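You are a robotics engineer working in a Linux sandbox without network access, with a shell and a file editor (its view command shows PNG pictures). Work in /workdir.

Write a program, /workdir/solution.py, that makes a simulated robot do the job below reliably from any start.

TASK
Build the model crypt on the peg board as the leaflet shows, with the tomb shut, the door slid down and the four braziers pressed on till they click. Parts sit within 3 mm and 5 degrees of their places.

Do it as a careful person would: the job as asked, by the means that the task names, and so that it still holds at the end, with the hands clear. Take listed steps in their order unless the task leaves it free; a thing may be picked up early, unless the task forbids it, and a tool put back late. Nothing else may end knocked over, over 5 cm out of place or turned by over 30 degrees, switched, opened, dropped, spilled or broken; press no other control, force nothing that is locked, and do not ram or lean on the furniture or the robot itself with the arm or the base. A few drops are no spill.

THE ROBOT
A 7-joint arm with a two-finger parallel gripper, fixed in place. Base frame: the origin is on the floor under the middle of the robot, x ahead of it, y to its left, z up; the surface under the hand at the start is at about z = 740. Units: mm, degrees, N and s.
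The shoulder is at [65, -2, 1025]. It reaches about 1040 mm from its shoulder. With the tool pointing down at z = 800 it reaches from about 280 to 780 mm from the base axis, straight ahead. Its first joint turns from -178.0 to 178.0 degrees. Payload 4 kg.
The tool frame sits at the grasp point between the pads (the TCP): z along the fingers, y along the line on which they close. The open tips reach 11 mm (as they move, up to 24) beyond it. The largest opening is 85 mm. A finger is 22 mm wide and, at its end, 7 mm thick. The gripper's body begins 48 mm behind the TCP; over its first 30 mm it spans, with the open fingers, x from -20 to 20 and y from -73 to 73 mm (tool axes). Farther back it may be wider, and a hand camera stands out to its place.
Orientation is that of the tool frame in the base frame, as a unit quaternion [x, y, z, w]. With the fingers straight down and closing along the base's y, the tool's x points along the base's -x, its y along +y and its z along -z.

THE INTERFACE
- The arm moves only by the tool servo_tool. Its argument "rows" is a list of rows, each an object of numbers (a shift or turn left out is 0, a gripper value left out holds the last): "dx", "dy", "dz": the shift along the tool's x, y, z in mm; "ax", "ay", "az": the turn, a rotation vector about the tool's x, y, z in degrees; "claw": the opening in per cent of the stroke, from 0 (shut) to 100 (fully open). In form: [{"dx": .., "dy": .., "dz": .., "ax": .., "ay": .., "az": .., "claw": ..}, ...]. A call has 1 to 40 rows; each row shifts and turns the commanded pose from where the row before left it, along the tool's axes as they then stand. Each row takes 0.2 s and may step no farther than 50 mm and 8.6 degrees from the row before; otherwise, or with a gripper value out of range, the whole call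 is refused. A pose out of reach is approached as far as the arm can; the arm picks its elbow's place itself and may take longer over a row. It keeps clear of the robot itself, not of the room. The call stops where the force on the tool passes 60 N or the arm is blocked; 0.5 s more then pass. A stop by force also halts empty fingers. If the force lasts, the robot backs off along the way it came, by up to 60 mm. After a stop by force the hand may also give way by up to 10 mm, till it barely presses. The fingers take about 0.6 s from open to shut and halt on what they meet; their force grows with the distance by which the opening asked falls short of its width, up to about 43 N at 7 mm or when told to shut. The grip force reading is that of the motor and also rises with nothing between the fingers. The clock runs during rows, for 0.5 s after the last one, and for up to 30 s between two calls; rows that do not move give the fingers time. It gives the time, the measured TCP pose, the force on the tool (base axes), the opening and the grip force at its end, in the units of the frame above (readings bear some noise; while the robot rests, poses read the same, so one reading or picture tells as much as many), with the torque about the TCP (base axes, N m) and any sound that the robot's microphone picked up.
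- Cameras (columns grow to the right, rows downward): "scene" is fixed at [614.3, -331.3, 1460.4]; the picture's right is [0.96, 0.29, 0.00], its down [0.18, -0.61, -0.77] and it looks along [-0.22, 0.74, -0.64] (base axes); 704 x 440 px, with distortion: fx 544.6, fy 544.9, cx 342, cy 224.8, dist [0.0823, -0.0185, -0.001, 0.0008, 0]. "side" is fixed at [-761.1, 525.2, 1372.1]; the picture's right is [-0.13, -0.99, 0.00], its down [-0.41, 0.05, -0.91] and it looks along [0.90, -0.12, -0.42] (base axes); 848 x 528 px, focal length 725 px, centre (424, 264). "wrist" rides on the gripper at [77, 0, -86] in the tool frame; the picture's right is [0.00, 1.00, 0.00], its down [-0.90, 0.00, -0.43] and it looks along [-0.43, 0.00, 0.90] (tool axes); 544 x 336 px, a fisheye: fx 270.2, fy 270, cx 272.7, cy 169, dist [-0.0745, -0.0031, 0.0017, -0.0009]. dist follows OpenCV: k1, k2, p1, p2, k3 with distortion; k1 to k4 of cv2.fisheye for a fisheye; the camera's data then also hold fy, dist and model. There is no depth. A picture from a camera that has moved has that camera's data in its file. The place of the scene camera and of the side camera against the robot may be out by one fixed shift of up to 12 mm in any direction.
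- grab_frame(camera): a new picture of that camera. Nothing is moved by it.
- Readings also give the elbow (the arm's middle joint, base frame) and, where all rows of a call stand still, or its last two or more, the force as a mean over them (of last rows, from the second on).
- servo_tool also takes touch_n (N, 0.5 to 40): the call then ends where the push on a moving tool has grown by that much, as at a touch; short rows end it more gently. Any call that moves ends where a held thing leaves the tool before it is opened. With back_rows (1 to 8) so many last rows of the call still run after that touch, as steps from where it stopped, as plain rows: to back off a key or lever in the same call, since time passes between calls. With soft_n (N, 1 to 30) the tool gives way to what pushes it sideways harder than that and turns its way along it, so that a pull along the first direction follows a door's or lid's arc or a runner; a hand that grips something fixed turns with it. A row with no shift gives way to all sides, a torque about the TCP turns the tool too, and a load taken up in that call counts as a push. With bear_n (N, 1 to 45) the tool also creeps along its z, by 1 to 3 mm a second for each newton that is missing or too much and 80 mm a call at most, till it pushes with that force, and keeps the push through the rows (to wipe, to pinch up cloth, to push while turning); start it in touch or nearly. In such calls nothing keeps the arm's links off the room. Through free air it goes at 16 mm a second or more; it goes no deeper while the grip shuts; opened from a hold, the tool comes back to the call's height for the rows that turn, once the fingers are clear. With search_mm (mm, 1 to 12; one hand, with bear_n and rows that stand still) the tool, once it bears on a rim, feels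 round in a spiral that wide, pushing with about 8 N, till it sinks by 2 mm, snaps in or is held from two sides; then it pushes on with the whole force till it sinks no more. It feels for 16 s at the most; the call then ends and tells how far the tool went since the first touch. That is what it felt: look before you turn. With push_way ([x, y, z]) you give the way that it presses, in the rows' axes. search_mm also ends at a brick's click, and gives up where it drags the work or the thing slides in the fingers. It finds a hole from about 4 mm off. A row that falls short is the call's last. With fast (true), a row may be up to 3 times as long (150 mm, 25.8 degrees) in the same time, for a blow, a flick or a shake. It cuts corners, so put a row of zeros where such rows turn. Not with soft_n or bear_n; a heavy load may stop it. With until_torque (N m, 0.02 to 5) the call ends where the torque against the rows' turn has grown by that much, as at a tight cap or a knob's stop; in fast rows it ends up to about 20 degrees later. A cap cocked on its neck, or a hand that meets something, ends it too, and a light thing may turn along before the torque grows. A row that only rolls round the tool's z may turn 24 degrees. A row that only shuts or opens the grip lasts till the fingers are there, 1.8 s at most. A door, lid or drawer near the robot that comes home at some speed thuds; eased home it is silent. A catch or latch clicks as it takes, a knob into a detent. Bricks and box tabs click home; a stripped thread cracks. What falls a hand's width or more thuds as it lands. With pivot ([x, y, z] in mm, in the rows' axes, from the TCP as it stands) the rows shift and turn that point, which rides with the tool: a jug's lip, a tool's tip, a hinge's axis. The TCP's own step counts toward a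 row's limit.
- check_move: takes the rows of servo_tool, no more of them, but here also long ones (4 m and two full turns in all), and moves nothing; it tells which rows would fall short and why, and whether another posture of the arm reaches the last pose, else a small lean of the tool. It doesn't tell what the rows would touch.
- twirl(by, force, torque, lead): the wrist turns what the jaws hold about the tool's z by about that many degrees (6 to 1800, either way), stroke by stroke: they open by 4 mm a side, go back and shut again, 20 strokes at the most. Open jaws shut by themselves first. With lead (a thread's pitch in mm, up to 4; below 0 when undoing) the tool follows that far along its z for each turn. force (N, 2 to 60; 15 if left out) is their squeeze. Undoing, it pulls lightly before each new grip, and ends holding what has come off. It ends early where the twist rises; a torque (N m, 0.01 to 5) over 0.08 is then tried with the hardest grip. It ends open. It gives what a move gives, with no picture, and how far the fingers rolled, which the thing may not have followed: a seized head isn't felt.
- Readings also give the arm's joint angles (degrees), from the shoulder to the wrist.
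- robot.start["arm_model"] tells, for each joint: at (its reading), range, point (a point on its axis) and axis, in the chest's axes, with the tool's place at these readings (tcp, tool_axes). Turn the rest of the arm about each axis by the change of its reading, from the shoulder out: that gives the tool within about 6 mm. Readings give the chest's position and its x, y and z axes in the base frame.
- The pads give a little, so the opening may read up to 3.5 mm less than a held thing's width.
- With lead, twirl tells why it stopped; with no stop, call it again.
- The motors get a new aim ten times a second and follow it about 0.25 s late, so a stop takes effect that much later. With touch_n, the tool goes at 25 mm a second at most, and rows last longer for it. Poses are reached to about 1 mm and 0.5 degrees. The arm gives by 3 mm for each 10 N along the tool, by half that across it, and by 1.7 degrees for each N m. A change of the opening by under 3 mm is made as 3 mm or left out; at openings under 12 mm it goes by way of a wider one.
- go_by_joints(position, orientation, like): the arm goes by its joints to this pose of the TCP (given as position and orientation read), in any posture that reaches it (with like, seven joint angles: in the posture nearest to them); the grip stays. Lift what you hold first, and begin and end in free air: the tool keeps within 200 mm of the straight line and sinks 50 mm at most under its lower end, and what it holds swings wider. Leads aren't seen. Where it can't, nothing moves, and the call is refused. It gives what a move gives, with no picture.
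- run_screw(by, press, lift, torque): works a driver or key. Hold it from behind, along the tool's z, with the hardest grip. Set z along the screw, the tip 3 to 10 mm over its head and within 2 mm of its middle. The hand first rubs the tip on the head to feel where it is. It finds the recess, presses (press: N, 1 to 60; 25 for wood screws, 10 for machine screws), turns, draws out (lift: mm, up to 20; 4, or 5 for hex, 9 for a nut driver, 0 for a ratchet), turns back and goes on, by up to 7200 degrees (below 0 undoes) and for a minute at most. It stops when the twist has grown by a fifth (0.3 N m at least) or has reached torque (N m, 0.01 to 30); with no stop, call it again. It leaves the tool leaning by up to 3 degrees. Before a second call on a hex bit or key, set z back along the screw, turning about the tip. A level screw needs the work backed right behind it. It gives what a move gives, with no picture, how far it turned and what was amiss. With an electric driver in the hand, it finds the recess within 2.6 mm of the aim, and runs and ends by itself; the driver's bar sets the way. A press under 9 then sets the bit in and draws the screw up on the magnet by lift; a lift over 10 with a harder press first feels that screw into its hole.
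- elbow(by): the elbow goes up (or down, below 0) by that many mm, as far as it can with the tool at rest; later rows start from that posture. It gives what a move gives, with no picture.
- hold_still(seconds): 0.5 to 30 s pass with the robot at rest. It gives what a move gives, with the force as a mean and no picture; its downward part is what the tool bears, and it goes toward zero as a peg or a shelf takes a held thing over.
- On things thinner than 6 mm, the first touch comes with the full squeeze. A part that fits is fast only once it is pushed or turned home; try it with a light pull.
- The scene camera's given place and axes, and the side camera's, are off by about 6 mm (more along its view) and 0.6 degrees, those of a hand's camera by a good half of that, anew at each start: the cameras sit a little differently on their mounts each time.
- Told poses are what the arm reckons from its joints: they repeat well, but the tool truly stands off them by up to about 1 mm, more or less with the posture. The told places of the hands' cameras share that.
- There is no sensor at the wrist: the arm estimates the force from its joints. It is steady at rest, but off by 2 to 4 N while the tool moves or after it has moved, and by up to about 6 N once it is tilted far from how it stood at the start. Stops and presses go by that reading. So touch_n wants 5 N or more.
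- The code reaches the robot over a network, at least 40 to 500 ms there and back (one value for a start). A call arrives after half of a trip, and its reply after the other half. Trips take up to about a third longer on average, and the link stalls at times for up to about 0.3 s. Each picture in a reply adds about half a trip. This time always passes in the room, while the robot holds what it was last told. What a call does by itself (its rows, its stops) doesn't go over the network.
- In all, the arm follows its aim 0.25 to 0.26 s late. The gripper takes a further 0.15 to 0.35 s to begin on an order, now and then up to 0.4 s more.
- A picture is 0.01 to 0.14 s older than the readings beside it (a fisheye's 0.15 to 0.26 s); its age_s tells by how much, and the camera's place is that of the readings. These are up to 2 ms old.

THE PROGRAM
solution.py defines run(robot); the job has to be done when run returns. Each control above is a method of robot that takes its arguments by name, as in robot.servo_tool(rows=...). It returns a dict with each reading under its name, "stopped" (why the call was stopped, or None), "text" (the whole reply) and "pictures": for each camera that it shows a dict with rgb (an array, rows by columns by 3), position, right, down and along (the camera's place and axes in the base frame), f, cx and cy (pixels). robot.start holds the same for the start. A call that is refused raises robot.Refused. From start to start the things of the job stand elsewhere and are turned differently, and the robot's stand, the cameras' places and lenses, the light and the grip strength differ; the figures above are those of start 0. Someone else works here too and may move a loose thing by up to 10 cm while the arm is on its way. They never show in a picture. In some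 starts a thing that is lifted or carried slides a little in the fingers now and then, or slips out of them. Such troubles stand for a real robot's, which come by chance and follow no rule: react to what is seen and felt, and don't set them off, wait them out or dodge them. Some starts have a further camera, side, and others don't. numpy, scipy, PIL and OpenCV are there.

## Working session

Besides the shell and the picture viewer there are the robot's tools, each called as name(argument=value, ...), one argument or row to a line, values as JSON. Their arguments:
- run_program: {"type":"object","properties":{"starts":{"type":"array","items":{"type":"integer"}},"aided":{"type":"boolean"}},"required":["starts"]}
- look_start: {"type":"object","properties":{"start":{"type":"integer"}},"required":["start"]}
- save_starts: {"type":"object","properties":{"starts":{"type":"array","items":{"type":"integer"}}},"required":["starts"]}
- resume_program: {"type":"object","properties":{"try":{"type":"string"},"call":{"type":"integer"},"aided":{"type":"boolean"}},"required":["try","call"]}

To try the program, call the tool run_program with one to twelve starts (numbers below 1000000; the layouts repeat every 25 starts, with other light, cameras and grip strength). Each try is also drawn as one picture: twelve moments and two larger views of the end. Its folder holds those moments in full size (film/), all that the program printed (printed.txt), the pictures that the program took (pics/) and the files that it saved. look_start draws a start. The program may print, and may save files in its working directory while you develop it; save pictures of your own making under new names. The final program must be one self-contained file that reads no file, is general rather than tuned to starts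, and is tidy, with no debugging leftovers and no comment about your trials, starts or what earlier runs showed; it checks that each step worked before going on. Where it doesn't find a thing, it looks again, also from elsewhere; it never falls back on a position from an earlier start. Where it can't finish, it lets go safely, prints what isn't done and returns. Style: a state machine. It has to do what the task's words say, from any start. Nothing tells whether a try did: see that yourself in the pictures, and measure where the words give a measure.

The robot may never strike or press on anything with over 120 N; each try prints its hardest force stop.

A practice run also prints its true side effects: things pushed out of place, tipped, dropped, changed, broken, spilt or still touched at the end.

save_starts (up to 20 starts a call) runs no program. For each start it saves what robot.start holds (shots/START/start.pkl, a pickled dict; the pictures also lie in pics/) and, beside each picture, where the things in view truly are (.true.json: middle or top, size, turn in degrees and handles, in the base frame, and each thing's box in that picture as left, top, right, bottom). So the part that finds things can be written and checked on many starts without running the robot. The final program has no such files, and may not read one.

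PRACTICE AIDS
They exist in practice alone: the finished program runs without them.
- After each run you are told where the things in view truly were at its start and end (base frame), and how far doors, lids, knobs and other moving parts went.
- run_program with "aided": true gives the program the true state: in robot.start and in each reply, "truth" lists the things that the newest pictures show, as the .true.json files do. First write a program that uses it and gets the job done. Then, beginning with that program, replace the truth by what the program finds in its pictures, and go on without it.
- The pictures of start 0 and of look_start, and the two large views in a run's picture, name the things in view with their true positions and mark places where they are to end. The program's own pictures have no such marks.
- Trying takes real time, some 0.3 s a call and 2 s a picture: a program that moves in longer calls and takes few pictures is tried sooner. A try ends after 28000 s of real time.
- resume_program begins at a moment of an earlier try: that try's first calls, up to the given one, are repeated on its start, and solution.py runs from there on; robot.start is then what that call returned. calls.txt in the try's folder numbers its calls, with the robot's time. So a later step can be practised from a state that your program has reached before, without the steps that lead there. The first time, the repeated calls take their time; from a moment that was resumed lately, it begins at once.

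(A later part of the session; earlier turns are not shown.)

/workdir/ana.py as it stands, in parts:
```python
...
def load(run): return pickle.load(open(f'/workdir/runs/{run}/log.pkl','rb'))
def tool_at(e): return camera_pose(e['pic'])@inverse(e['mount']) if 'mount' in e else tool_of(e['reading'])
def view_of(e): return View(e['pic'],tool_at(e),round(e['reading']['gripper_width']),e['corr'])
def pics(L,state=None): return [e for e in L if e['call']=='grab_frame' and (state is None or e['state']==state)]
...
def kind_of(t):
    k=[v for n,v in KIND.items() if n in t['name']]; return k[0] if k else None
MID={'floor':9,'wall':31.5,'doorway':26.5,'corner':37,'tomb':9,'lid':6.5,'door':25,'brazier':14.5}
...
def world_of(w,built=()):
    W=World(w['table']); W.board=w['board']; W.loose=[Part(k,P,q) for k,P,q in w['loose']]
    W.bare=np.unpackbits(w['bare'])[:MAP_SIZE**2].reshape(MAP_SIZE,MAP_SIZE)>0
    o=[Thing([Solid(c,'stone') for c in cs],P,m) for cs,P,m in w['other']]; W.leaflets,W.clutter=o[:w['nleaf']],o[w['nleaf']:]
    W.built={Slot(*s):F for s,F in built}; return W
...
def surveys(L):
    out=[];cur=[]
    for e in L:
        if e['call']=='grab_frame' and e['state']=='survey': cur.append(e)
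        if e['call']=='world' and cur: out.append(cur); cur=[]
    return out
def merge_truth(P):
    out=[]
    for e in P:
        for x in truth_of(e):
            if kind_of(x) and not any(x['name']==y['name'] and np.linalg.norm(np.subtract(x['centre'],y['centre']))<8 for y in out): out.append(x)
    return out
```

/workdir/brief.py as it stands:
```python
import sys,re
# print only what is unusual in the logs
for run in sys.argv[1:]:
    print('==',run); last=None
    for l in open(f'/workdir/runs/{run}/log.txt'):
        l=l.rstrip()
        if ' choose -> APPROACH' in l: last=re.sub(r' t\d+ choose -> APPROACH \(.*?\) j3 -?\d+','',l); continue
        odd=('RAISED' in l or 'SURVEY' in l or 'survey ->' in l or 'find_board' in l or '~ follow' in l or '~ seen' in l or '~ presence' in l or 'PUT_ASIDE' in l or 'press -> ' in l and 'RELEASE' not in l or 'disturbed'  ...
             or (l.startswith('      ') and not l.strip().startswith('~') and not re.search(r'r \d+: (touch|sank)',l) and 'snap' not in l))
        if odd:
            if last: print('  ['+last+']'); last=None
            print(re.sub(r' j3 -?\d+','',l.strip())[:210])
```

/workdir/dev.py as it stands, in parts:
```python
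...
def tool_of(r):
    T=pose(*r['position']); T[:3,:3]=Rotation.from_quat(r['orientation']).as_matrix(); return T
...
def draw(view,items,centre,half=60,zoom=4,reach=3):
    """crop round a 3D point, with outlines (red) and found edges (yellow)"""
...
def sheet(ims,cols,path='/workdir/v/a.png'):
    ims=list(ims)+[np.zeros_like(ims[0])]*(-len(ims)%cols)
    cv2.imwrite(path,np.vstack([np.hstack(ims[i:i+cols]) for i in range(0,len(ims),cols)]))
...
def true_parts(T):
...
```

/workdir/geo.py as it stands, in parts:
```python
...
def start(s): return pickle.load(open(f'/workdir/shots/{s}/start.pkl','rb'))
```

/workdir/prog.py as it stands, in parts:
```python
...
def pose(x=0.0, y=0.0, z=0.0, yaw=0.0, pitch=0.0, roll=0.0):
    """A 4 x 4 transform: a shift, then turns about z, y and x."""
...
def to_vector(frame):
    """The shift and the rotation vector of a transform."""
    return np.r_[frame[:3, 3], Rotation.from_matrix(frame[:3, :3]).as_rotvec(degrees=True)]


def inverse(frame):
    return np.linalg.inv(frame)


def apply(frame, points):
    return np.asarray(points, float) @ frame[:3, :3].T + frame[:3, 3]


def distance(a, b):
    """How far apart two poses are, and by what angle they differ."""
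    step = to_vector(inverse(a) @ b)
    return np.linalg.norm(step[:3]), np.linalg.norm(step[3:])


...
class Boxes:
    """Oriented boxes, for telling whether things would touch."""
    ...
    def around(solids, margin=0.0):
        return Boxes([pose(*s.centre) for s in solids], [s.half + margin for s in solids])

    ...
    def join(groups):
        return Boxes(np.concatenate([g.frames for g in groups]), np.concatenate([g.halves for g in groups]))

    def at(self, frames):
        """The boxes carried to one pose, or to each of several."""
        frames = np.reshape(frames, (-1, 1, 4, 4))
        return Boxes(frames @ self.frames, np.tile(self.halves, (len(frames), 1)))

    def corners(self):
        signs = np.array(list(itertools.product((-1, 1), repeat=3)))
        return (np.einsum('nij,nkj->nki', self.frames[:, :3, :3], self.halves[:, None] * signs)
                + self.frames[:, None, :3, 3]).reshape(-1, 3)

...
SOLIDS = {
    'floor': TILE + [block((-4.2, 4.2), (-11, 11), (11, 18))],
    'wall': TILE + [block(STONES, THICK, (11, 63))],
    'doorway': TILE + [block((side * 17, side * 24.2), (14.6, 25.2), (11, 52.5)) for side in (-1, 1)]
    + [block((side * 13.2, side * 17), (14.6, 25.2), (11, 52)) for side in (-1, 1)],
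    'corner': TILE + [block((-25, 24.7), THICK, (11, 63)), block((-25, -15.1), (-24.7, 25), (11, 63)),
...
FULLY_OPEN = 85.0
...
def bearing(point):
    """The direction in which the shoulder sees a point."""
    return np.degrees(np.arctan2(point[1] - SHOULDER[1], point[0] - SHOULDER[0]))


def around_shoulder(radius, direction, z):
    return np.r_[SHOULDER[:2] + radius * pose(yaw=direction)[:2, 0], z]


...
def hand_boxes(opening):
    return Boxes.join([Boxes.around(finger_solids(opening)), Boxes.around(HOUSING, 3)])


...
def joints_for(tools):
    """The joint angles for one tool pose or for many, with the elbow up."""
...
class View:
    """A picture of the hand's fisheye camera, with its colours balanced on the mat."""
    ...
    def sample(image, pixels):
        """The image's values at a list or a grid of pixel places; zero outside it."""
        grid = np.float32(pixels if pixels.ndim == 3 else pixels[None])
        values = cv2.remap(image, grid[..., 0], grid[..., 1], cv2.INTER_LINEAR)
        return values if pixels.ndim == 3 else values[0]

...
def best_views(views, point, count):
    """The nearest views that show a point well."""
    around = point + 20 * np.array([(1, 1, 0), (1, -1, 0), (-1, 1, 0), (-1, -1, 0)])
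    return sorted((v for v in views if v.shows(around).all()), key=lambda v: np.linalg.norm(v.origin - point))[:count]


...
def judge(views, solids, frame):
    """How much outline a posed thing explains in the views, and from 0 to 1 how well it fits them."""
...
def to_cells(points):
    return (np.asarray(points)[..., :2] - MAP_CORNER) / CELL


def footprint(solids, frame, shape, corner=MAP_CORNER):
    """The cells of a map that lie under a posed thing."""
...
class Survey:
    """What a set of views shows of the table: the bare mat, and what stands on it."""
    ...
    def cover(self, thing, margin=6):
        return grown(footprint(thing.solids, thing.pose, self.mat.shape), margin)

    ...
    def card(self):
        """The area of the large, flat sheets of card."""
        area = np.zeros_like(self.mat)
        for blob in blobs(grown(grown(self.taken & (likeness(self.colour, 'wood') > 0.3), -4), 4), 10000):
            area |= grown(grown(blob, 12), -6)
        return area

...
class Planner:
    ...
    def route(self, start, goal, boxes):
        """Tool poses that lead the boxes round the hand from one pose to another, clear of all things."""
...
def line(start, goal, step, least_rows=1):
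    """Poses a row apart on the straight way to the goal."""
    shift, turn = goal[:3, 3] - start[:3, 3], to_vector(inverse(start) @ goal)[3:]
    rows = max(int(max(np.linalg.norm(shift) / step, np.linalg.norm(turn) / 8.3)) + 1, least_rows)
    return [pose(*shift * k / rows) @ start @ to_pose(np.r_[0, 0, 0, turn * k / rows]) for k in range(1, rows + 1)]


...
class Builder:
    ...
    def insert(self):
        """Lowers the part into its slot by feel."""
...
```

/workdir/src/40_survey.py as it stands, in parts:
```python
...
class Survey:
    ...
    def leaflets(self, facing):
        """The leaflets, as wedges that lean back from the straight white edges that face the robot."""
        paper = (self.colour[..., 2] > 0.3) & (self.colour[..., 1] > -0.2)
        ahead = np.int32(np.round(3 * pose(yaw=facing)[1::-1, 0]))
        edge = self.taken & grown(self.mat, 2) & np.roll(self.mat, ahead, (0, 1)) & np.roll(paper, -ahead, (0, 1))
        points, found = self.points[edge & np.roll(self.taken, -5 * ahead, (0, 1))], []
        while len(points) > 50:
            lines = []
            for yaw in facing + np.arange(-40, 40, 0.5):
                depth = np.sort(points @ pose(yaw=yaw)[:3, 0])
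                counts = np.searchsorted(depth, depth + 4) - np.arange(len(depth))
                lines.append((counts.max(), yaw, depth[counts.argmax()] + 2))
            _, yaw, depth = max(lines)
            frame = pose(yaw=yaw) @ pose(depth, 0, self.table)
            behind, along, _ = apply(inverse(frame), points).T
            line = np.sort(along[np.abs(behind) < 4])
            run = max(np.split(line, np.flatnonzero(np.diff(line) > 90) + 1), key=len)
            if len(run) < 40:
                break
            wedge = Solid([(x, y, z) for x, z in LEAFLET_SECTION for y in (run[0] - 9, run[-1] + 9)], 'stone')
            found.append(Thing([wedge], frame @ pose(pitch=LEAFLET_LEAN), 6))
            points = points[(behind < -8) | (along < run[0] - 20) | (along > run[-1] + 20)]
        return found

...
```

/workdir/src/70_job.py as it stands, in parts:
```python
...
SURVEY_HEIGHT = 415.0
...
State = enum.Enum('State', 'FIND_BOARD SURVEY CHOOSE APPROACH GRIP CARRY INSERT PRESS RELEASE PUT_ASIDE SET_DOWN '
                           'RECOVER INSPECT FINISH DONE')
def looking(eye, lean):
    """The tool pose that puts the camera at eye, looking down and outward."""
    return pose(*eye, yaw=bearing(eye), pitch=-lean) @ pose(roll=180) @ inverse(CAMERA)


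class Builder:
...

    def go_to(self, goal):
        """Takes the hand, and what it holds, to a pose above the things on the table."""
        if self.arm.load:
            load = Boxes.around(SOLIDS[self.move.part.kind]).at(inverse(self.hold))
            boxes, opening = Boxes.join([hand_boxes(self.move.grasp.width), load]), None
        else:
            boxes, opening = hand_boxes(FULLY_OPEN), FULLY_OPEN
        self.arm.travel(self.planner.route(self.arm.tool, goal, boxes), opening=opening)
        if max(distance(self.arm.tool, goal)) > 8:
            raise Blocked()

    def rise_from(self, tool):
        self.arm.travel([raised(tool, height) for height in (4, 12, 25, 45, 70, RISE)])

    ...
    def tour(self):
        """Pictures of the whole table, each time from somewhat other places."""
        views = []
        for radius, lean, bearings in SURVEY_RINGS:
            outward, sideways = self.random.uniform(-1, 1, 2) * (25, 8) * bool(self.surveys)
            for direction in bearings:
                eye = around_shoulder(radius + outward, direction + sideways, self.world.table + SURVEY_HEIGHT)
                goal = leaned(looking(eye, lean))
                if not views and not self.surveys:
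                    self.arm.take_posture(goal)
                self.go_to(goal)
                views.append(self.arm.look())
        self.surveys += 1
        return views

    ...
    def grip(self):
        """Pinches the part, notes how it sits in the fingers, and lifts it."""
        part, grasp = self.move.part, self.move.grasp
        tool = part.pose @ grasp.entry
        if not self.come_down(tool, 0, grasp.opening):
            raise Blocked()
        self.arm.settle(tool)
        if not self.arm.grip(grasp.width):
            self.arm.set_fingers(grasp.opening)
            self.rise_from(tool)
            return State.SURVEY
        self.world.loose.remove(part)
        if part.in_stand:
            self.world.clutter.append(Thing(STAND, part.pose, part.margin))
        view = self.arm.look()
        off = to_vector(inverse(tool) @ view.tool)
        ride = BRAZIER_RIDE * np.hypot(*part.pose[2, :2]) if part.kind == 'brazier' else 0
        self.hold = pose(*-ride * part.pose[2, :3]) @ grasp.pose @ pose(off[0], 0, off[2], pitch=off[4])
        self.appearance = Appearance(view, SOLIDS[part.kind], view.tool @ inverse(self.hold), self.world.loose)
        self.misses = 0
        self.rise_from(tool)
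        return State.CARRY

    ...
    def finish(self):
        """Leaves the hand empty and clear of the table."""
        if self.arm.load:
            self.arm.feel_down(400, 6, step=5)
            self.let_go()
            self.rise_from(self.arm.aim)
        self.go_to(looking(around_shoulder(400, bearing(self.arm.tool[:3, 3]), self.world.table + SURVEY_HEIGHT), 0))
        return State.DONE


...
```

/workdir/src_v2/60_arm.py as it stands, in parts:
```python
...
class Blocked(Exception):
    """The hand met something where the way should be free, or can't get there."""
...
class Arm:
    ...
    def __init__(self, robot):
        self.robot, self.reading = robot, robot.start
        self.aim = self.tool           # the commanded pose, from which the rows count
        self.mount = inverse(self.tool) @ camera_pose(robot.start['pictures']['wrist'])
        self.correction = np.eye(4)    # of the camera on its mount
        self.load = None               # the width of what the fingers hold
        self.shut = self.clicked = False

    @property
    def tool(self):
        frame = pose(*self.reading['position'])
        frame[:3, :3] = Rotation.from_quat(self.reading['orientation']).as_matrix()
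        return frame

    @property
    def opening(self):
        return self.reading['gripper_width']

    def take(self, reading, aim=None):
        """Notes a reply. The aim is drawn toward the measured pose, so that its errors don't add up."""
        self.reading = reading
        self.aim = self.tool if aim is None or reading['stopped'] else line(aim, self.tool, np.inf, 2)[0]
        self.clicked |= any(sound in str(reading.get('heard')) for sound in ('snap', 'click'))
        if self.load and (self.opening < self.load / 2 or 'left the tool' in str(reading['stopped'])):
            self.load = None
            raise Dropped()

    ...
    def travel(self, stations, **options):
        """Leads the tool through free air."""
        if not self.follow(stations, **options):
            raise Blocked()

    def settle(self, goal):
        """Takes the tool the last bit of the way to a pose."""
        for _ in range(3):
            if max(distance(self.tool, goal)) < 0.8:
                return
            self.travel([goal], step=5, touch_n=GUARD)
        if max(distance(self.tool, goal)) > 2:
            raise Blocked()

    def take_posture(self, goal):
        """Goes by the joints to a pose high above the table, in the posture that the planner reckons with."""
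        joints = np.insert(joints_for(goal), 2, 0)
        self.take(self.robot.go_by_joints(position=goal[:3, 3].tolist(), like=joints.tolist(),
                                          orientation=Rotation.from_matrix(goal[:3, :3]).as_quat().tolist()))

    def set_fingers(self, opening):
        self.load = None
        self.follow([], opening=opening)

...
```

```bash
cd /workdir; python brief.py 018_start22 | cut -c1-220 | head -32;  python brief.py 018_start{11,20,23,24,21} | cut -c1-200 | head -90
```

```text
== 018_start22
39 t58 find_board -> CHOOSE (38.8s) board [553.08 342.45 753.98] -43.12 loose 16 missing {}
  [39 0 floor direct cost 4.9 w 50.8 tilt 0 at [399. 230. 748.]]
~ follow 0.15 -> 0.88 [-0.2 -0.1  2.9 -0.   3.4 -0. ]
  [53 1 tomb direct cost 6.2 w 24 tilt 15 at [506. 654. 749.]]
~ follow 0.15 -> 0.74 [-0.9 -0.1 10.3  0.  -3.   0. ]
65 {'search_mm', 'bear_n'} [ 0.3 -0.9 -1.3  0.8 -0.9 -2.2] F [-0.  0.  6.] w 24.1
  [69 2 lid STAGE cost 1.6 w 44 tilt 7 at [770. 162. 747.]]
70 approach RAISED Blocked ['approach:1527', 'go_to:1424']
72 t171 recover -> CHOOSE (0.0s)
~ presence fl0.68 to0.71
84 t192 inspect -> SURVEY (1.2s)
110 t225 survey -> CHOOSE (20.8s) board [552.72 340.57 753.98] -43.18 loose 14 missing {}
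  [127 3 wall direct cost 0.0 w 11 tilt 0 at [657. 158. 756.]]
133 t297 grip -> SURVEY (0.0s)
148 survey RAISED Blocked ['survey:1503', 'tour:1462', 'go_to:1424']
150 t321 recover -> CHOOSE (0.0s)
153 inspect RAISED Blocked ['inspect:1656', 'circle:1475', 'go_to:1424']
155 t329 recover -> CHOOSE (0.0s)
158 inspect RAISED Blocked ['inspect:1656', 'circle:1475', 'go_to:1424']
160 t338 recover -> CHOOSE (0.0s)
163 inspect RAISED Blocked ['inspect:1656', 'circle:1475', 'go_to:1424']
165 t347 recover -> CHOOSE (0.0s)
168 inspect RAISED Blocked ['inspect:1656', 'circle:1475', 'go_to:1424']
170 t355 recover -> CHOOSE (0.0s)
173 inspect RAISED Blocked ['inspect:1656', 'circle:1475', 'go_to:1424']
175 t364 recover -> CHOOSE (0.0s)
178 inspect RAISED Blocked ['inspect:1656', 'circle:1475', 'go_to:1424']
180 t372 recover -> CHOOSE (0.0s)
183 inspect RAISED Blocked ['inspect:1656', 'circle:1475', 'go_to:1424']
185 t381 recover -> CHOOSE (0.0s)
188 inspect RAISED Blocked ['inspect:1656', 'circle:1475', 'go_to:1424']
== 018_start11
39 t64 find_board -> CHOOSE (50.6s) board [665.22 336.78 754.01] 44.91 loose 16 missing {}
  [63 0 floor direct cost 4.8 w 50.8 tilt 0 at [560.  92. 748.]]
~ seen_closely floor -> floor moved [9.  8.6]
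65 t167 approach -> CHOOSE (0.2s)
  [96 2 lid direct cost 4.0 w 26 tilt 0 at [649.  63. 747.]]
105   F [ 1.  0. -1.] w 85.3  thud
  [173 2 wall direct cost 0.0 w 11 tilt 0 at [551. 493. 756.]]
~ disturbed True
175 t356 approach -> SURVEY (0.9s)
201 t393 survey -> CHOOSE (34.7s) board [665.31 336.85 754.01] 44.96 loose 12 missing {}
  [201 2 wall direct cost 0.0 w 11 tilt 0 at [285. 376. 756.]]
210   F [ 0.  1. -0.] w 85.3  thud
== 018_start20
39 t71 find_board -> CHOOSE (46.8s) board [572.93 379.97 753.94] -32.41 loose 16 missing {}
  [98 4 wall direct cost 0.0 w 11 tilt 0 at [362. 525. 756.]]
107   F [-0. -0. -1.] w 85.0  thud
  [137 4 wall direct cost 0.0 w 11 tilt 0 at [666. 109. 756.]]
145   F [-1. -2.  0.] w 84.7  thud
  [175 4 doorway STAGE cost 11.0 w 50 tilt 30 at [872. 294. 763.]]
~ disturbed True
177 t394 approach -> SURVEY (0.8s)
203 t439 survey -> CHOOSE (34.9s) board [572.96 380.08 753.94] -32.39 loose 10 missing {}
  [203 4 doorway STAGE cost 10.2 w 50 tilt 30 at [872. 294. 763.]]
209 t487 grip -> SURVEY (0.0s)
235 t531 survey -> CHOOSE (34.1s) board [572.96 380.08 753.94] -32.39 loose 10 missing {}
== 018_start23
39 t56 find_board -> CHOOSE (34.9s) board [498.81 362.83 753.91] -140.45 loose 15 missing {'wall': 1}
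  [87 3 wall direct cost 0.0 w 11 tilt 0 at [311. 601. 756.]]
~ disturbed True
89 t188 approach -> SURVEY (0.9s)
115 t220 survey -> CHOOSE (18.4s) board [498.76 362.82 753.91] -140.49 loose 12 missing {'wall': 1}
  [130 4 wall direct cost 0.0 w 11 tilt 0 at [683. 159. 756.]]
145 t305 choose -> SURVEY (0.0s)
171 t337 survey -> CHOOSE (20.2s) board [498.76 363.46 753.91] -140.41 loose 11 missing {}
  [286 11 door direct cost 1.8 w 11 tilt 0 at [287. 309. 768.]]
296   F [-0. -1. -1.] w 85.2  thud
  [338 11 brazier direct cost 10.9 w 18 tilt 30 at [514. 156. 749.]]
~ seen_closely brazier -> brazier moved [3.4 1.7]
347   F [ 1. -0.  0.] w 85.2  thud
  [391 11 brazier direct cost 7.3 w 18 tilt 45 at [288. 422. 749.]]
~ seen_closely brazier -> brazier moved [4.1 2.2]
400   F [ 1.  1. -0.] w 84.8  thud
== 018_start24
39 t77 find_board -> CHOOSE (37.6s) board [417.62 360.67 753.96] -45.01 loose 16 missing {}
  [226 12 brazier direct cost 7.3 w 18 tilt 45 at [133. 391. 749.]]
235   F [-1.  1.  0.] w 85.3  thud
  [259 12 brazier direct cost 7.4 w 18 tilt 45 at [210. 232. 749.]]
~ disturbed True
261 t660 approach -> SURVEY (0.2s)
287 t706 survey -> CHOOSE (10.6s) board [417.39 361.06 753.96] -44.98 loose 3 missing {}
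  [287 12 brazier direct cost 7.3 w 18 tilt 45 at [210. 232. 749.]]
297   F [ 3. -2. -0.] w 85.0  thud
  [336 12 brazier direct cost 7.4 w 18 tilt 45 at [524. 120. 749.]]
344   F [ 1. -1.  0.] w 85.0  thud
== 018_start21
39 t74 find_board -> CHOOSE (46.6s) board [552.88 457.42 754.16] 40.71 loose 16 missing {}
```

```bash
cd /workdir; cat > /tmp/e7.py <<'E'
import sys; sys.path.insert(0,'/workdir')
from ana import *
L=load('018_start22')
for e in L:
    if 'n' in e and (66<=e['n']<=74 or 126<=e['n']<=160) and e['call']!='grab_frame':
        r=e['r']; T=tool_of(r); print(e['n'],e['state'],e['nrows'],np.round(r['position']),np.round(r['joint angles']),'model',joints_for(T).round(),r['stopped'])
print(open('/workdir/runs/018_start22/log.txt').read()[2600:4200])
E
python /tmp/e7.py | cut -c1-220
```

```text
67 release 2 [542. 332. 804.] [ 34.  42.   1.  97. -10.  22.  20.] model [33. 42. 97. -8. 22. 18.] None
69 release 8 [535. 338. 898.] [34. 34.  2. 92. -8. 37. 18.] model [33. 34. 92. -6. 37. 16.] None
70 approach 18 [768. 164. 859.] [ 20.  72.  29.  18. -20.  89. -73.] model [ 16.  71.  18.   7.  89. -78.] None
71 recover 2 [768. 164. 859.] [ 20.  71.  29.  18. -20.  89. -73.] model [ 16.  71.  18.   7.  89. -78.] None
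72 recover 8 [768. 165. 917.] [ 20.  68.  29.  16. -19.  93. -73.] model [ 16.  68.  15.   7.  92. -77.] None
73 inspect 17 [460. 279. 943.] [ 38.  15.   4. 120.  -6.  15.   6.] model [ 35.  15. 120.  -1.  15.   1.] None
127 release 8 [551. 343. 906.] [ 34.  47.   6.  60. -12.  75. 110.] model [ 31.  48.  60.  -7.  75. 108.] None
128 approach 24 [663. 170. 902.] [ 33.  54.  44.  56. -35.  81. -24.] model [ 16.  50.  54.   0.  75. -43.] None
130 grip 25 [663. 170. 803.] [ 33.  60.  42.  63. -39.  69. -20.] model [ 16.  56.  62.  -0.  62. -41.] None
131 grip 2 [663. 170. 803.] [ 33.  60.  42.  63. -39.  69. -20.] model [ 16.  56.  62.  -0.  62. -41.] None
132 grip 2 [663. 170. 803.] [ 33.  60.  42.  63. -39.  69. -20.] model [ 16.  56.  62.  -0.  62. -41.] None
133 grip 8 [663. 171. 903.] [ 33.  54.  43.  56. -34.  80. -24.] model [ 16.  50.  55.   0.  75. -42.] None
134 survey 22 [ 142.  294. 1044.] [ 98. -19.  16. 127.  11.  46. -13.] model [ 74. -17. 126.  -1.  45.   1.] None
136 survey 6 [ 262.  228. 1045.] [ 86. -21.  25. 127.  19.  48. -22.] model [ 48. -17. 126.  -0.  46.   0.] None
138 survey 6 [ 342.  117. 1044.] [ 72. -23.  32. 127.  25.  50. -29.] model [ 22. -17. 127.  -1.  45.   1.] None
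140 survey 6 [ 365.  -18. 1044.] [ 57. -26.  36. 127.  32.  54. -38.] model [ -3. -17. 126.   1.  45.  -1.] None
142 survey 7 [ 528.   23. 1045.] [120. -12. 110. 108.  19.  44. -15.] model [  3.   6. 106.  -1.  42.   1.] None
144 survey 7 [ 485.  198. 1044.] [141. -14. 106. 108.  24.  45. -20.] model [ 25.   6. 106.   1.  42.  -1.] None
146 survey 7 [ 381.  342. 1044.] [161. -16. 102. 108.  26.  46. -23.] model [ 47.   6. 106.   0.  43.  -0.] None
148 survey 7 [ 270.  420. 1045.] [175. -24.  91. 108.  40.  51. -35.] model [ 63.   6. 106.   0.  42.  -0.] None
149 recover 2 [ 270.  420. 1045.] [175. -24.  92. 108.  40.  51. -35.] model [ 63.   6. 106.   0.  42.  -0.] None
150 recover 9 [ 280.  415. 1105.] [170. -22.  85.  99.  35.  61. -30.] model [62.  4. 97. -0. 53.  0.] None
151 inspect 10 [464. 273. 943.] [163. -25. 117. 121.  61.  28. -55.] model [ 34.  15. 120.  -0.  15.   0.] None
153 inspect 12 [519. 341. 908.] [176. -63.  94.  91.  73.  77.   4.] model [37. 33. 89. -0. 44. 54.] None
154 recover 2 [519. 340. 908.] [176. -62.  94.  91.  73.  77.   4.] model [37. 33. 89. -0. 44. 54.] None
155 recover 9 [516. 334. 971.] [174. -57.  90.  88.  68.  80.   4.] model [36. 28. 86. -0. 51. 51.] None
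156 inspect 11 [458. 276. 943.] [157. -45.  91. 122.  82.  54. -75.] model [ 36.  15. 121.   5.  14.  -7.] None
158 inspect 13 [516. 341. 911.] [175. -63.  93.  92.  75.  77.  -1.] model [37. 32. 91.  1. 42. 49.] None
159 recover 2 [516. 340. 911.] [175. -62.  93.  92.  75.  77.  -1.] model [37. 32. 91.  1. 42. 49.] None
160 recover 9 [512. 331. 975.] [173. -56.  89.  90.  70.  80.  -4.] model [37. 26. 88.  2. 49. 43.] None
ocked ['inspect:1656', 'circle:1475', 'go_to:1424'] 
160 t338 recover -> CHOOSE (0.0s) j3 89 
160 t338 choose -> INSPECT (0.0s) j3 89 3 wall direct cost 0.0 w 11 tilt 0 at [657. 158. 756.]
163 inspect RAISED Blocked ['inspect:1656', 'circle:1475', 'go_to:1424'] 
165 t347 recover -> CHOOSE (0.0s) j3 92 
165 t347 choose -> INSPECT (0.0s) j3 92 3 wall direct cost 0.0 w 11 tilt 0 at [657. 158. 756.]
168 inspect RAISED Blocked ['inspect:1656', 'circle:1475', 'go_to:1424'] 
170 t355 recover -> CHOOSE (0.0s) j3 92 
170 t355 choose -> INSPECT (0.0s) j3 92 3 wall direct cost 0.0 w 11 tilt 0 at [657. 158. 756.]
173 inspect RAISED Blocked ['inspect:1656', 'circle:1475', 'go_to:1424'] 
175 t364 recover -> CHOOSE (0.0s) j3 90 
175 t364 choose -> INSPECT (0.0s) j3 90 3 wall direct cost 0.0 w 11 tilt 0 at [657. 158. 756.]
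178 inspect RAISED Blocked ['inspect:1656', 'circle:1475', 'go_to:1424'] 
180 t372 recover -> CHOOSE (0.0s) j3 89 
180 t372 choose -> INSPECT (0.0s) j3 89 3 wall direct cost 0.0 w 11 tilt 0 at [657. 158. 756.]
183 inspect RAISED Blocked ['inspect:1656', 'circle:1475', 'go_to:1424'] 
185 t381 recover -> CHOOSE (0.0s) j3 93 
185 t381 choose -> INSPECT (0.0s) j3 93 3 wall direct cost 0.0 w 11 tilt 0 at [657. 158. 756.]
188 inspect RAISED Blocked ['inspect:1656', 'circle:1475', 'go_to:1424'] 
190 t390 recover -> CHOOSE (0.0s) j3 88 
190 t390 choose -> INSPECT (0.0s) j3 88 3 wall direct cost 0.0 w 11 tilt 0 at [657. 158. 756.]
193 inspect RAISED Blocked ['inspect:1656', 'circle:1475', 'go_to:1424'] 
195 t398 recover -> CHOOSE (0.0s) j3 93 
195 t398 choose -> INSPECT (0.0s) j3
```

```bash
cd /workdir; cat > /tmp/e8.py <<'E'
import sys; sys.path.insert(0,'/workdir')
from ana import *
print({tuple(np.round(pickle.load(open(f'/workdir/shots/{s}/start.pkl','rb'))['chest position'])) for s in range(25)})
L=load('018_start22')
for e in L:
    if e.get('n') in (70,71,72): print(e['n'],e['aim'][:3,3],to_vector(inverse(tool_of(e['r']))@e['aim']),e['r']['t'])
for run in sorted(os.listdir('/workdir/runs')):
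    if run[:3] in('014','017','018') and os.path.exists(f'/workdir/runs/{run}/log.pkl'):
        L=[e for e in load(run) if e['call']=='servo_tool']; J=np.array([e['r']['joint angles'] for e in L])
        lag=[(round(np.linalg.norm(b['aim'][:3,3]-a['r']['position'])*2,1),a['n'],a['state'],round(a['r']['joint angles'][3]),round(a['r']['joint angles'][2])) for a,b in zip(L,L[1:]) if not a['r']['stopped'] and 'search_mm' not in a['kw']]
        print(run,'j3',J[:,2].min().round(),J[:,2].max().round(),'j1',J[:,0].max().round(),'n>20',(abs(J[:,2])>20).sum(),len(J),[tuple(map(str,l)) for l in sorted(lag)[-2:]])
E
python /tmp/e8.py | tr -d "'" | cut -c1-220
```

```text
{(np.float64(0.0), np.float64(0.0), np.float64(1025.0))}
70 [538.55 334.7  900.67] [-251.44  119.62  -77.98   23.13    6.95 -104.04] 168.1
71 [769.84 161.94 861.57] [ 3.11 -0.4  -2.37  0.29  0.13  0.22] 169.1
72 [769.02 163.07 860.18] [-5.96  2.99 56.77 -1.93 -0.55 -0.28] 171.2
014_start1 j3 -22.0 62.0 j1 108.0 n>20 284 397 [(14.5, 634, insert, 60, 10), (16.3, 638, release, 55, 10)]
014_start10 j3 -2.0 63.0 j1 91.0 n>20 60 65 [(3.9, 101, carry, 68, 47), (8.7, 100, insert, 67, 46)]
014_start3 j3 -60.0 51.0 j1 101.0 n>20 165 363 [(10.8, 400, release, 63, -19), (14.8, 396, insert, 65, -22)]
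014_start4 j3 -1.0 79.0 j1 98.0 n>20 192 256 [(2.3, 183, approach, 55, 21), (3.8, 312, insert, 95, 13)]
014_start6 j3 -44.0 54.0 j1 105.0 n>20 81 264 [(3.5, 253, release, 83, -26), (4.3, 232, release, 84, 13)]
014_start7 j3 -33.0 54.0 j1 98.0 n>20 115 255 [(7.0, 66, release, 77, 20), (7.9, 263, release, 63, 11)]
014_start8 j3 -11.0 58.0 j1 99.0 n>20 127 216 [(2.7, 105, release, 88, 19), (5.2, 104, release, 89, 19)]
014_start9 j3 -9.0 48.0 j1 96.0 n>20 36 58 [(1.7, 90, approach, 95, 25), (2.1, 60, carry, 63, 4)]
017_start12 j3 -35.0 77.0 j1 108.0 n>20 157 374 [(11.7, 598, release, 45, -14), (14.8, 594, press, 54, -13)]
017_start13 j3 -55.0 58.0 j1 85.0 n>20 78 247 [(3.2, 286, carry, 29, 4), (5.6, 285, insert, 27, 5)]
017_start14 j3 -54.0 41.0 j1 81.0 n>20 86 245 [(10.7, 361, release, 77, -30), (14.7, 357, press, 81, -30)]
017_start15 j3 -48.0 49.0 j1 98.0 n>20 92 225 [(2.7, 317, carry, 47, -47), (3.3, 201, release, 103, 35)]
017_start16 j3 -33.0 37.0 j1 97.0 n>20 55 237 [(14.4, 288, press, 82, -7), (14.8, 337, press, 61, 6)]
017_start17 j3 -38.0 53.0 j1 85.0 n>20 87 270 [(11.1, 397, release, 54, 7), (14.0, 393, press, 55, 6)]
017_start18 j3 -50.0 39.0 j1 98.0 n>20 87 235 [(4.5, 118, approach, 18, 8), (5.0, 117, release, 88, 3)]
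017_start19 j3 -24.0 59.0 j1 103.0 n>20 102 245 [(14.4, 355, press, 81, 32), (14.6, 259, press, 86, -14)]
018_start11 j3 -50.0 39.0 j1 80.0 n>20 60 138 [(3.1, 46, carry, 105, -29), (4.9, 55, grip, 26, 18)]
018_start2 j3 -52.0 37.0 j1 84.0 n>20 23 83 [(1.2, 118, grip, 87, -6), (1.4, 4, find_board, 128, 7)]
018_start20 j3 -47.0 38.0 j1 79.0 n>20 38 154 [(1.8, 210, survey, 126, -23), (2.3, 178, survey, 127, -21)]
018_start21 j3 -49.0 38.0 j1 80.0 n>20 33 148 [(1.6, 130, insert, 31, 12), (2.3, 128, carry, 21, 12)]
018_start22 j3 -25.0 117.0 j1 176.0 n>20 135 183 [(36.7, 178, inspect, 93, 93), (43.8, 148, survey, 108, 91)]
018_start23 j3 -34.0 51.0 j1 98.0 n>20 111 266 [(1.6, 341, grip, 104, 36), (2.7, 172, approach, 22, 20)]
018_start24 j3 -56.0 57.0 j1 103.0 n>20 61 229 [(1.7, 229, grip, 124, -15), (2.1, 28, find_board, 136, 5)]
018_start5 j3 -38.0 39.0 j1 80.0 n>20 19 95 [(3.2, 56, approach, 73, 8), (8.3, 55, release, 66, 23)]
```

```bash
cd /workdir; cat > solution.py <<'E'
import numpy as np
def run(robot):
    def show(n,r): print(n,r['t'],np.round(r['position'],1),np.round(r['joint angles']),np.round(r['elbow']),r['stopped'],r['text'].split('\n')[0][:150])
    r=robot.start; print(r['t'],r['position'],r['joint angles'],r['elbow'])
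    for by in (300,300):
        try: show('elbow',robot.elbow(by=by))
        except robot.Refused as e: print('refused',e)
    show('still',robot.servo_tool(rows=[{},{}]))
    show('move',robot.servo_tool(rows=[{'dz':-10},{},{}]))
E
```

```text
(no output)
```

resume_program(
  try="runs/018_start22",
  call=133,
)

```text
start 22: the program ran to its end; ended at 302 s after 4 calls; force stops 0; side effects: none; picture: runs/019_start22/film.png
truly, at the start (base frame, mm): peg board middle [549.0, 338.0, 752.0], turned -43.0 degrees; pegged floor tile middle [400.0, 230.0, 749.0], turned -61.0 degrees; crypt wall tile middle [397.0, 440.0, 771.0], turned 8.0 degrees; crypt wall tile middle [219.0, 336.0, 771.0], turned -138.0 degrees; crypt wall tile middle [655.0, 152.0, 771.0], turned -26.0 degrees; grooved doorway tile middle [607.0, 16.0, 766.0], turned 115.0 degrees; crypt corner tile middle [456.0, 506.0, 777.0], turned 153.0 degrees; crypt corner tile middle [514.0, 126.0, 777.0], turned 34.0 degrees; crypt corner tile middle [719.0, 234.0, 777.0], turned 47.0 degrees; crypt corner tile middle [367.0, 561.0, 777.0], turned 61.0 degrees; model tomb middle [506.0, 654.0, 749.0], turned -35.0 degrees; tomb lid middle [771.0, 162.0, 746.0], turned 120.0 degrees; model plank door middle [363.0, 372.0, 769.0], turned -49.0 degrees; model brazier middle [279.0, 507.0, 749.0], turned -37.0 degrees; model brazier middle [220.0, 424.0, 749.0], turned 65.0 degrees; model brazier middle [453.0, 154.0, 749.0], turned 99.0 degrees
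truly, at the end (base frame, mm): peg board middle [549.0, 336.0, 752.0], turned -43.0 degrees; pegged floor tile middle [553.0, 341.0, 763.0], turned -44.0 degrees; crypt wall tile middle [397.0, 440.0, 771.0], turned 8.0 degrees; crypt wall tile middle [219.0, 336.0, 771.0], turned -138.0 degrees; crypt wall tile middle [618.0, 192.0, 771.0], turned -18.0 degrees; grooved doorway tile middle [607.0, 16.0, 766.0], turned 115.0 degrees; crypt corner tile middle [456.0, 506.0, 777.0], turned 153.0 degrees; crypt corner tile middle [514.0, 126.0, 777.0], turned 34.0 degrees; crypt corner tile middle [719.0, 234.0, 777.0], turned 47.0 degrees; crypt corner tile middle [367.0, 561.0, 777.0], turned 61.0 degrees; model tomb middle [553.0, 341.0, 776.0], turned -44.0 degrees; tomb lid middle [553.0, 342.0, 788.0], turned -43.0 degrees; model plank door middle [363.0, 372.0, 769.0], turned -49.0 degrees; model brazier middle [279.0, 507.0, 749.0], turned -37.0 degrees; model brazier middle [220.0, 424.0, 749.0], turned 65.0 degrees; model brazier middle [453.0, 154.0, 749.0], turned 99.0 degrees
296.9 [662.8, 170.7, 903.2] [32.9, 54.0, 43.3, 56.4, -33.9, 80.2, -23.5] [352.2, 180.9, 1268.2]
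elbow 298.6 [662.8 170.8 903. ] [ 23.  50.  17.  56. -13.  75. -35.] [ 362.  121. 1292.] None t: 298.6
elbow 299.5 [662.7 170.8 902.9] [ 23.  50.  17.  56. -13.  75. -35.] [ 362.  121. 1292.] None t: 299.5
still 300.5 [662.7 170.8 902.9] [ 23.  50.  17.  56. -13.  75. -35.] [ 362.  121. 1292.] None t: 300.5
move 301.6 [662.5 171.1 912.9] [ 23.  50.  17.  55. -13.  77. -35.] [ 360.  120. 1295.] None t: 301.6
```

resume_program(
  try="runs/018_start22",
  call=144,
)

```text
start 22: the program ran to its end; ended at 318 s after 4 calls; force stops 0; side effects: none; picture: runs/020_start22/film.png
truly, at the start (base frame, mm): peg board middle [549.0, 338.0, 752.0], turned -43.0 degrees; pegged floor tile middle [400.0, 230.0, 749.0], turned -61.0 degrees; crypt wall tile middle [397.0, 440.0, 771.0], turned 8.0 degrees; crypt wall tile middle [219.0, 336.0, 771.0], turned -138.0 degrees; crypt wall tile middle [655.0, 152.0, 771.0], turned -26.0 degrees; grooved doorway tile middle [607.0, 16.0, 766.0], turned 115.0 degrees; crypt corner tile middle [456.0, 506.0, 777.0], turned 153.0 degrees; crypt corner tile middle [514.0, 126.0, 777.0], turned 34.0 degrees; crypt corner tile middle [719.0, 234.0, 777.0], turned 47.0 degrees; crypt corner tile middle [367.0, 561.0, 777.0], turned 61.0 degrees; model tomb middle [506.0, 654.0, 749.0], turned -35.0 degrees; tomb lid middle [771.0, 162.0, 746.0], turned 120.0 degrees; model plank door middle [363.0, 372.0, 769.0], turned -49.0 degrees; model brazier middle [279.0, 507.0, 749.0], turned -37.0 degrees; model brazier middle [220.0, 424.0, 749.0], turned 65.0 degrees; model brazier middle [453.0, 154.0, 749.0], turned 99.0 degrees
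truly, at the end (base frame, mm): peg board middle [549.0, 336.0, 752.0], turned -43.0 degrees; pegged floor tile middle [553.0, 341.0, 763.0], turned -44.0 degrees; crypt wall tile middle [397.0, 440.0, 771.0], turned 8.0 degrees; crypt wall tile middle [219.0, 336.0, 771.0], turned -138.0 degrees; crypt wall tile middle [618.0, 192.0, 771.0], turned -18.0 degrees; grooved doorway tile middle [607.0, 16.0, 766.0], turned 115.0 degrees; crypt corner tile middle [456.0, 506.0, 777.0], turned 153.0 degrees; crypt corner tile middle [514.0, 126.0, 777.0], turned 34.0 degrees; crypt corner tile middle [719.0, 234.0, 777.0], turned 47.0 degrees; crypt corner tile middle [367.0, 561.0, 777.0], turned 61.0 degrees; model tomb middle [553.0, 341.0, 776.0], turned -44.0 degrees; tomb lid middle [553.0, 342.0, 788.0], turned -43.0 degrees; model plank door middle [363.0, 372.0, 769.0], turned -49.0 degrees; model brazier middle [279.0, 507.0, 749.0], turned -37.0 degrees; model brazier middle [220.0, 424.0, 749.0], turned 65.0 degrees; model brazier middle [453.0, 154.0, 749.0], turned 99.0 degrees
313.3 [485.4, 197.3, 1044.3] [140.8, -13.8, 106.0, 107.7, 23.6, 44.9, -20.1] [142.2, -49.1, 1435.2]
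elbow 314.5 [ 486.   197.7 1044.2] [148. -10. 118. 108.  15.  43. -12.] [ 124.  -22. 1440.] None t: 314.5
elbow 315.4 [ 485.9  197.7 1044.1] [148. -10. 118. 108.  15.  43. -12.] [ 124.  -22. 1440.] None t: 315.4
still 316.4 [ 485.9  197.7 1044.1] [148. -10. 118. 108.  15.  43. -12.] [ 124.  -22. 1440.] None t: 316.4
move 317.5 [ 482.5  195.8 1053.1] [146.  -8. 117. 107.  13.  44. -10.] [ 114.  -19. 1442.] None t: 317.5
```

```bash
cd /workdir; python - <<'E'
p='src/70_job.py'; s=open(p).read()
old=s[s.index("    def go_to(self, goal):"):s.index("    def rise_from(self, tool):")]
new='''    def overhead(self):
        """A pose high above the near side of the table."""
        return looking(around_shoulder(450, bearing(self.arm.tool[:3, 3]), self.world.table + SURVEY_HEIGHT), 0)

    def go_to(self, goal):
        """Takes the hand, and what it holds, to a pose above the things on the table."""
        if self.arm.load:
            load = Boxes.around(SOLIDS[self.move.part.kind]).at(inverse(self.hold))
            boxes, opening = Boxes.join([hand_boxes(self.move.grasp.width), load]), None
        else:
            boxes, opening = hand_boxes(FULLY_OPEN), FULLY_OPEN
        if self.arm.elbow_swing > (80 if self.arm.load else 50):
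            overhead = self.overhead()
            self.arm.travel(self.planner.route(self.arm.tool, overhead, boxes), opening=opening)
            self.arm.take_posture(overhead)
        self.arm.travel(self.planner.route(self.arm.tool, goal, boxes), opening=opening)
        if max(distance(self.arm.tool, goal)) > 15:
            raise Blocked()

'''
s=s.replace(old,new)
s=s.replace("""        self.go_to(looking(around_shoulder(400, bearing(self.arm.tool[:3, 3]), self.world.table + SURVEY_HEIGHT), 0))
""","""        self.go_to(self.overhead())
""")
s=s.replace("""                if not views and not self.surveys:
                    self.arm.take_posture(goal)
                self.go_to(goal)
""","""                if self.surveys or views:
                    self.go_to(goal)
                if not views:
                    self.arm.take_posture(goal)
""")
s=s.replace("""        if not self.arm.grip(grasp.width):
            self.arm.set_fingers(grasp.opening)
            self.rise_from(tool)
            return State.SURVEY
""","""        for _ in range(3):
            if self.arm.grip(grasp.width):
                break
            self.arm.set_fingers(grasp.opening)
        else:
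            self.rise_from(tool)
            return State.SURVEY
""")
open(p,'w').write(s)
p='src/60_arm.py'; s=open(p).read()
s=s.replace('''    def take(self, reading''','''    @property
    def elbow_swing(self):
        """How far the elbow has drifted out of the upright plane in which the planner has it."""
        return abs(self.reading['joint angles'][2])

    def take(self, reading''')
open(p,'w').write(s)
E
cat > /tmp/e9.py <<'E'
import sys; sys.path.insert(0,'/workdir')
from ana import *
ims=[]
for run,xy in (('017_start17',(931,203)),('018_start23',(372,702))):
    L=load(run); P=pics(L,'find_board'); Q=pics(L,'approach')[0]
    V=[View(e['pic'],tool_at(e),85,Q['corr']) for e in P]
    W=world_of([x for x in L if x['call']=='world'][0]['world']); S=Survey(V,W.table)
    T=[(k,F) for k,F in true_parts(merge_truth(P)) if not any(np.linalg.norm(p.pose[:2,3]-F[:2,3])<10 for p in W.loose) and k!='brazier']
    print(run,[(k,F[:2,3]) for k,F in T]); k,F=T[0]
    bv=best_views(V,F[:3,3],6); print(judge(bv,SOLIDS[k],F))
    ims+=[draw(v,[(SOLIDS[k],F)],F[:3,3],110) for v in bv[:2]]
    c=np.int32(to_cells(F[:3,3])); im=np.zeros(S.mat.shape+(3,),np.uint8); im[S.top>0]=(0,60,0); im[S.taken]=(255,255,255)
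    for t in W.leaflets: im[S.cover(t)]//=2
    im[S.card(),0]=0; im[footprint(SOLIDS[k],F,S.mat.shape)>0,1]=100
    ims.append(cv2.resize(np.pad(im,((60,60),(60,60),(0,0)))[c[1]:c[1]+120,c[0]:c[0]+120][::-1],(400,400),interpolation=0))
sheet(ims,3)
E
python /tmp/e9.py
```

```text
017_start17 [('wall', array([931., 203.]))]
(np.float64(674.8375178172984), np.float64(0.5030618120597217))
018_start23 [('wall', array([372., 702.]))]
(np.float64(799.1219883394656), np.float64(0.65103217790613))
```

View /workdir/v/a.png

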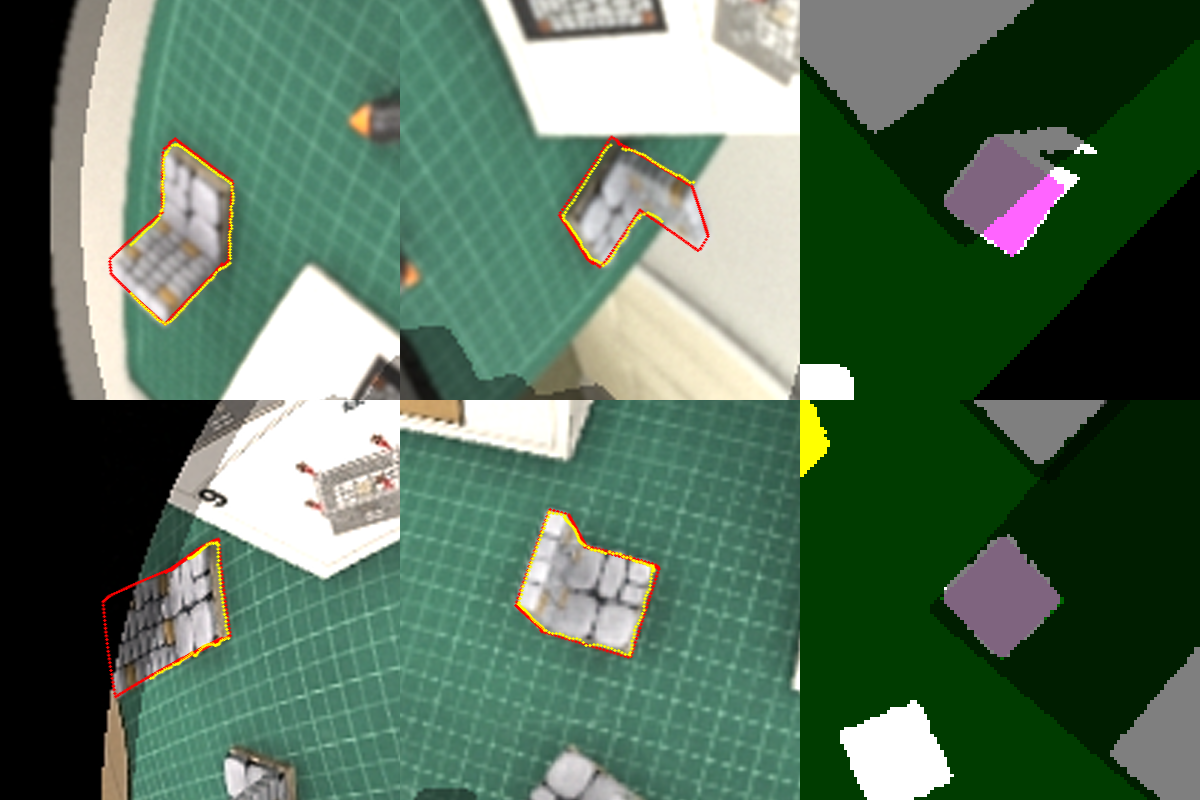

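```bash
cd /workdir; python - <<'E'
p='src/40_survey.py'; s=open(p).read()
old="""            run = max(np.split(line, np.flatnonzero(np.diff(line) > 90) + 1), key=len)
"""
new="""            between = apply(frame, [(15, middle, 0) for middle in (line[1:] + line[:-1]) / 2])
            bare = View.sample(np.float32(self.mat), to_cells(between)) > 0.5
            run = max(np.split(line, np.flatnonzero((np.diff(line) > 90) | bare & (np.diff(line) > 10)) + 1), key=len)
"""
assert old in s
s=s.replace(old,new); open(p,'w').write(s)
E
python mkdata.py > /dev/null; cat > /tmp/e10.py <<'E'
import sys; sys.path.insert(0,'/workdir')
from ana import *
D=pickle.load(open('/workdir/surveys.pkl','rb')); ims=[]
for name,d in D.items():
    V=[View(c,T,w,d['corr']) for c,T,w in d['raw']]; S=Survey(V,d['board'][2,3]-14); f=S.leaflets(bearing(d['board'][:3,3]))
    print(name[4:],[round(np.ptp(t.solids[0].corners[:,1])) for t in f],end='; ',flush=True)
E
timeout 550 python /tmp/e10.py
```

```text
1 [430, 430]; 2 [436, 257]; 3 [437, 281]; 5 [428, 425]; 8 [442, 336]; 11 [428, 427]; 20 [436, 314]; 21 [436, 232]; start0 [438, 434]; start1 [427, 427]; start10 [437, 373]; start3 [439, 326]; start4 [426, 428]; start6 [439, 364]; start7 [439, 353]; start8 [438, 369]; start9 [439, 369]; start12 [427, 428]; start13 [427, 428]; start14 [439, 438]; start15 [428, 440]; start16 [432, 437]; start17 [432, 428]; start18 [435, 380]; start19 [438, 372]; start11 [428, 427]; start2 [439, 273]; start20 [437, 384]; start21 [439, 290]; start22 [441, 441]; start23 [436, 405]; start24 [434, 440]; start5 [428, 427]; 
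```

```bash
cd /workdir; cat > mkdrops.py <<'E'
from ana import *
out=[]
for run in sorted(os.listdir('runs')):
    if not os.path.exists(f'runs/{run}/log.pkl') or run[:3]<'018': continue
    L=load(run); cur=None; last=None
    for e in L:
        if e['state']=='fall' and last!='fall': cur=dict(run=run,ring=[],circle=[]); out.append(cur)
        if e['call']=='grab_frame' and e['state'] in('ring','circle'): cur[e['state']].append(e)
        last=e['state']
for k,d in enumerate(out):
    e=d['ring'][0]; B=e['board']; d['kind']=e['kind']
    T=[t for t in merge_truth(d['ring']+d['circle']) if np.abs(apply(inverse(B),t['centre'])[:2]).max()<150]
    seats_=[(s[0],apply(B@F,[0,0,MID[s[0]]])) for s,F in e['built']]
    d['strays']=[t for t in T if not any(kk==kind_of(t) and np.linalg.norm(c-t['centre'])<4 for kk,c in seats_) and (t['tilt']>2 and kind_of(t)!='brazier' or np.abs(apply(inverse(B),t['centre'])[:2]).max()<105)]
    print(k,d['run'][4:],e['kind'],len(d['ring']),len(e['built']),[(kind_of(t),apply(inverse(B),t['centre']).round().tolist(),t['tilt']) for t in d['strays']])
pickle.dump(out,open('drops.pkl','wb'))
ims=[]
for k,d in enumerate(out):
    e=d['ring'][0]; im=cv2.resize(draw(view_of(e),[],e['board'][:3,3],135),(266,266),interpolation=cv2.INTER_AREA); cv2.putText(im,f"{k} {e['kind']}",(3,20),0,0.6,(0,0,255),2); ims.append(im)
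sheet(ims,6)
E
python mkdrops.py; grep -h gap runs/018_start{11,2,24}/log.txt | head -27 | awk '{printf "%s:%.0f,%.1f ",$2,$3,$4}'
```

```text
0 start11 lid 9 2 [('lid', [-39.0, -13.0, 7.0], 165)]
1 start11 wall 9 2 [('lid', [-39.0, -13.0, 7.0], 165)]
2 start11 wall 9 2 [('wall', [-132.0, -20.0, 11.0], 90), ('lid', [-39.0, -13.0, 7.0], 165)]
3 start2 floor 9 0 [('floor', [-11.0, -17.0, 12.0], 8)]
4 start2 tomb 9 0 [('floor', [-10.0, -18.0, 12.0], 8), ('tomb', [37.0, -34.0, 12.0], 90)]
5 start2 lid 9 0 [('floor', [-11.0, -19.0, 12.0], 8), ('tomb', [37.0, -34.0, 12.0], 90)]
6 start20 wall 9 4 [('wall', [-138.0, 39.0, 11.0], 90)]
7 start20 wall 9 4 [('wall', [-138.0, 39.0, 11.0], 90), ('wall', [148.0, 51.0, 11.0], 90)]
8 start20 doorway 9 4 [('wall', [-138.0, 39.0, 11.0], 90), ('wall', [148.0, 51.0, 11.0], 90), ('doorway', [25.0, -93.0, 31.0], 90)]
9 start21 doorway 9 6 [('doorway', [-17.0, -86.0, 31.0], 90)]
10 start21 corner 9 6 [('doorway', [-17.0, -86.0, 31.0], 90), ('corner', [-121.0, 89.0, 18.0], 105)]
11 start21 corner 9 6 [('doorway', [-6.0, -52.0, 34.0], 14), ('corner', [-115.0, -75.0, 19.0], 108), ('corner', [-121.0, 89.0, 18.0], 105)]
12 start23 door 9 11 [('door', [6.0, -29.0, 34.0], 77)]
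13 start23 brazier 9 11 [('door', [6.0, -29.0, 34.0], 77)]
14 start23 brazier 9 11 [('door', [6.0, -29.0, 34.0], 77), ('brazier', [-43.0, 25.0, 27.0], 0)]
15 start24 brazier 6 12 []
16 start24 brazier 6 12 []
17 start24 brazier 6 12 [('brazier', [29.0, -55.0, 28.0], 48)]
18 start5 tomb 9 1 [('tomb', [89.0, -8.0, 9.0], 0)]
19 start5 lid 9 1 [('tomb', [89.0, -8.0, 9.0], 0), ('lid', [-11.0, 3.0, 20.0], 4)]
20 start5 wall 9 1 [('wall', [19.0, 143.0, 11.0], 90), ('tomb', [89.0, -8.0, 9.0], 0), ('lid', [-18.0, 3.0, 19.0], 0)]
0:40,0.0 1:40,0.0 2:40,0.0 3:40,0.0 4:40,0.1 5:40,0.0 6:40,0.0 7:40,0.0 8:40,0.0 0:40,0.0 1:40,0.0 2:40,0.0 3:40,0.0 4:40,0.1 5:40,0.0 6:40,0.0 7:40,0.0 8:40,0.0 0:40,0.0 1:40,0.0 2:40,0.0 3:40,0.0 4:40,0.1 5:40,0.0 6:40,0.0 7:40,0.0 8:40,0.0 
```

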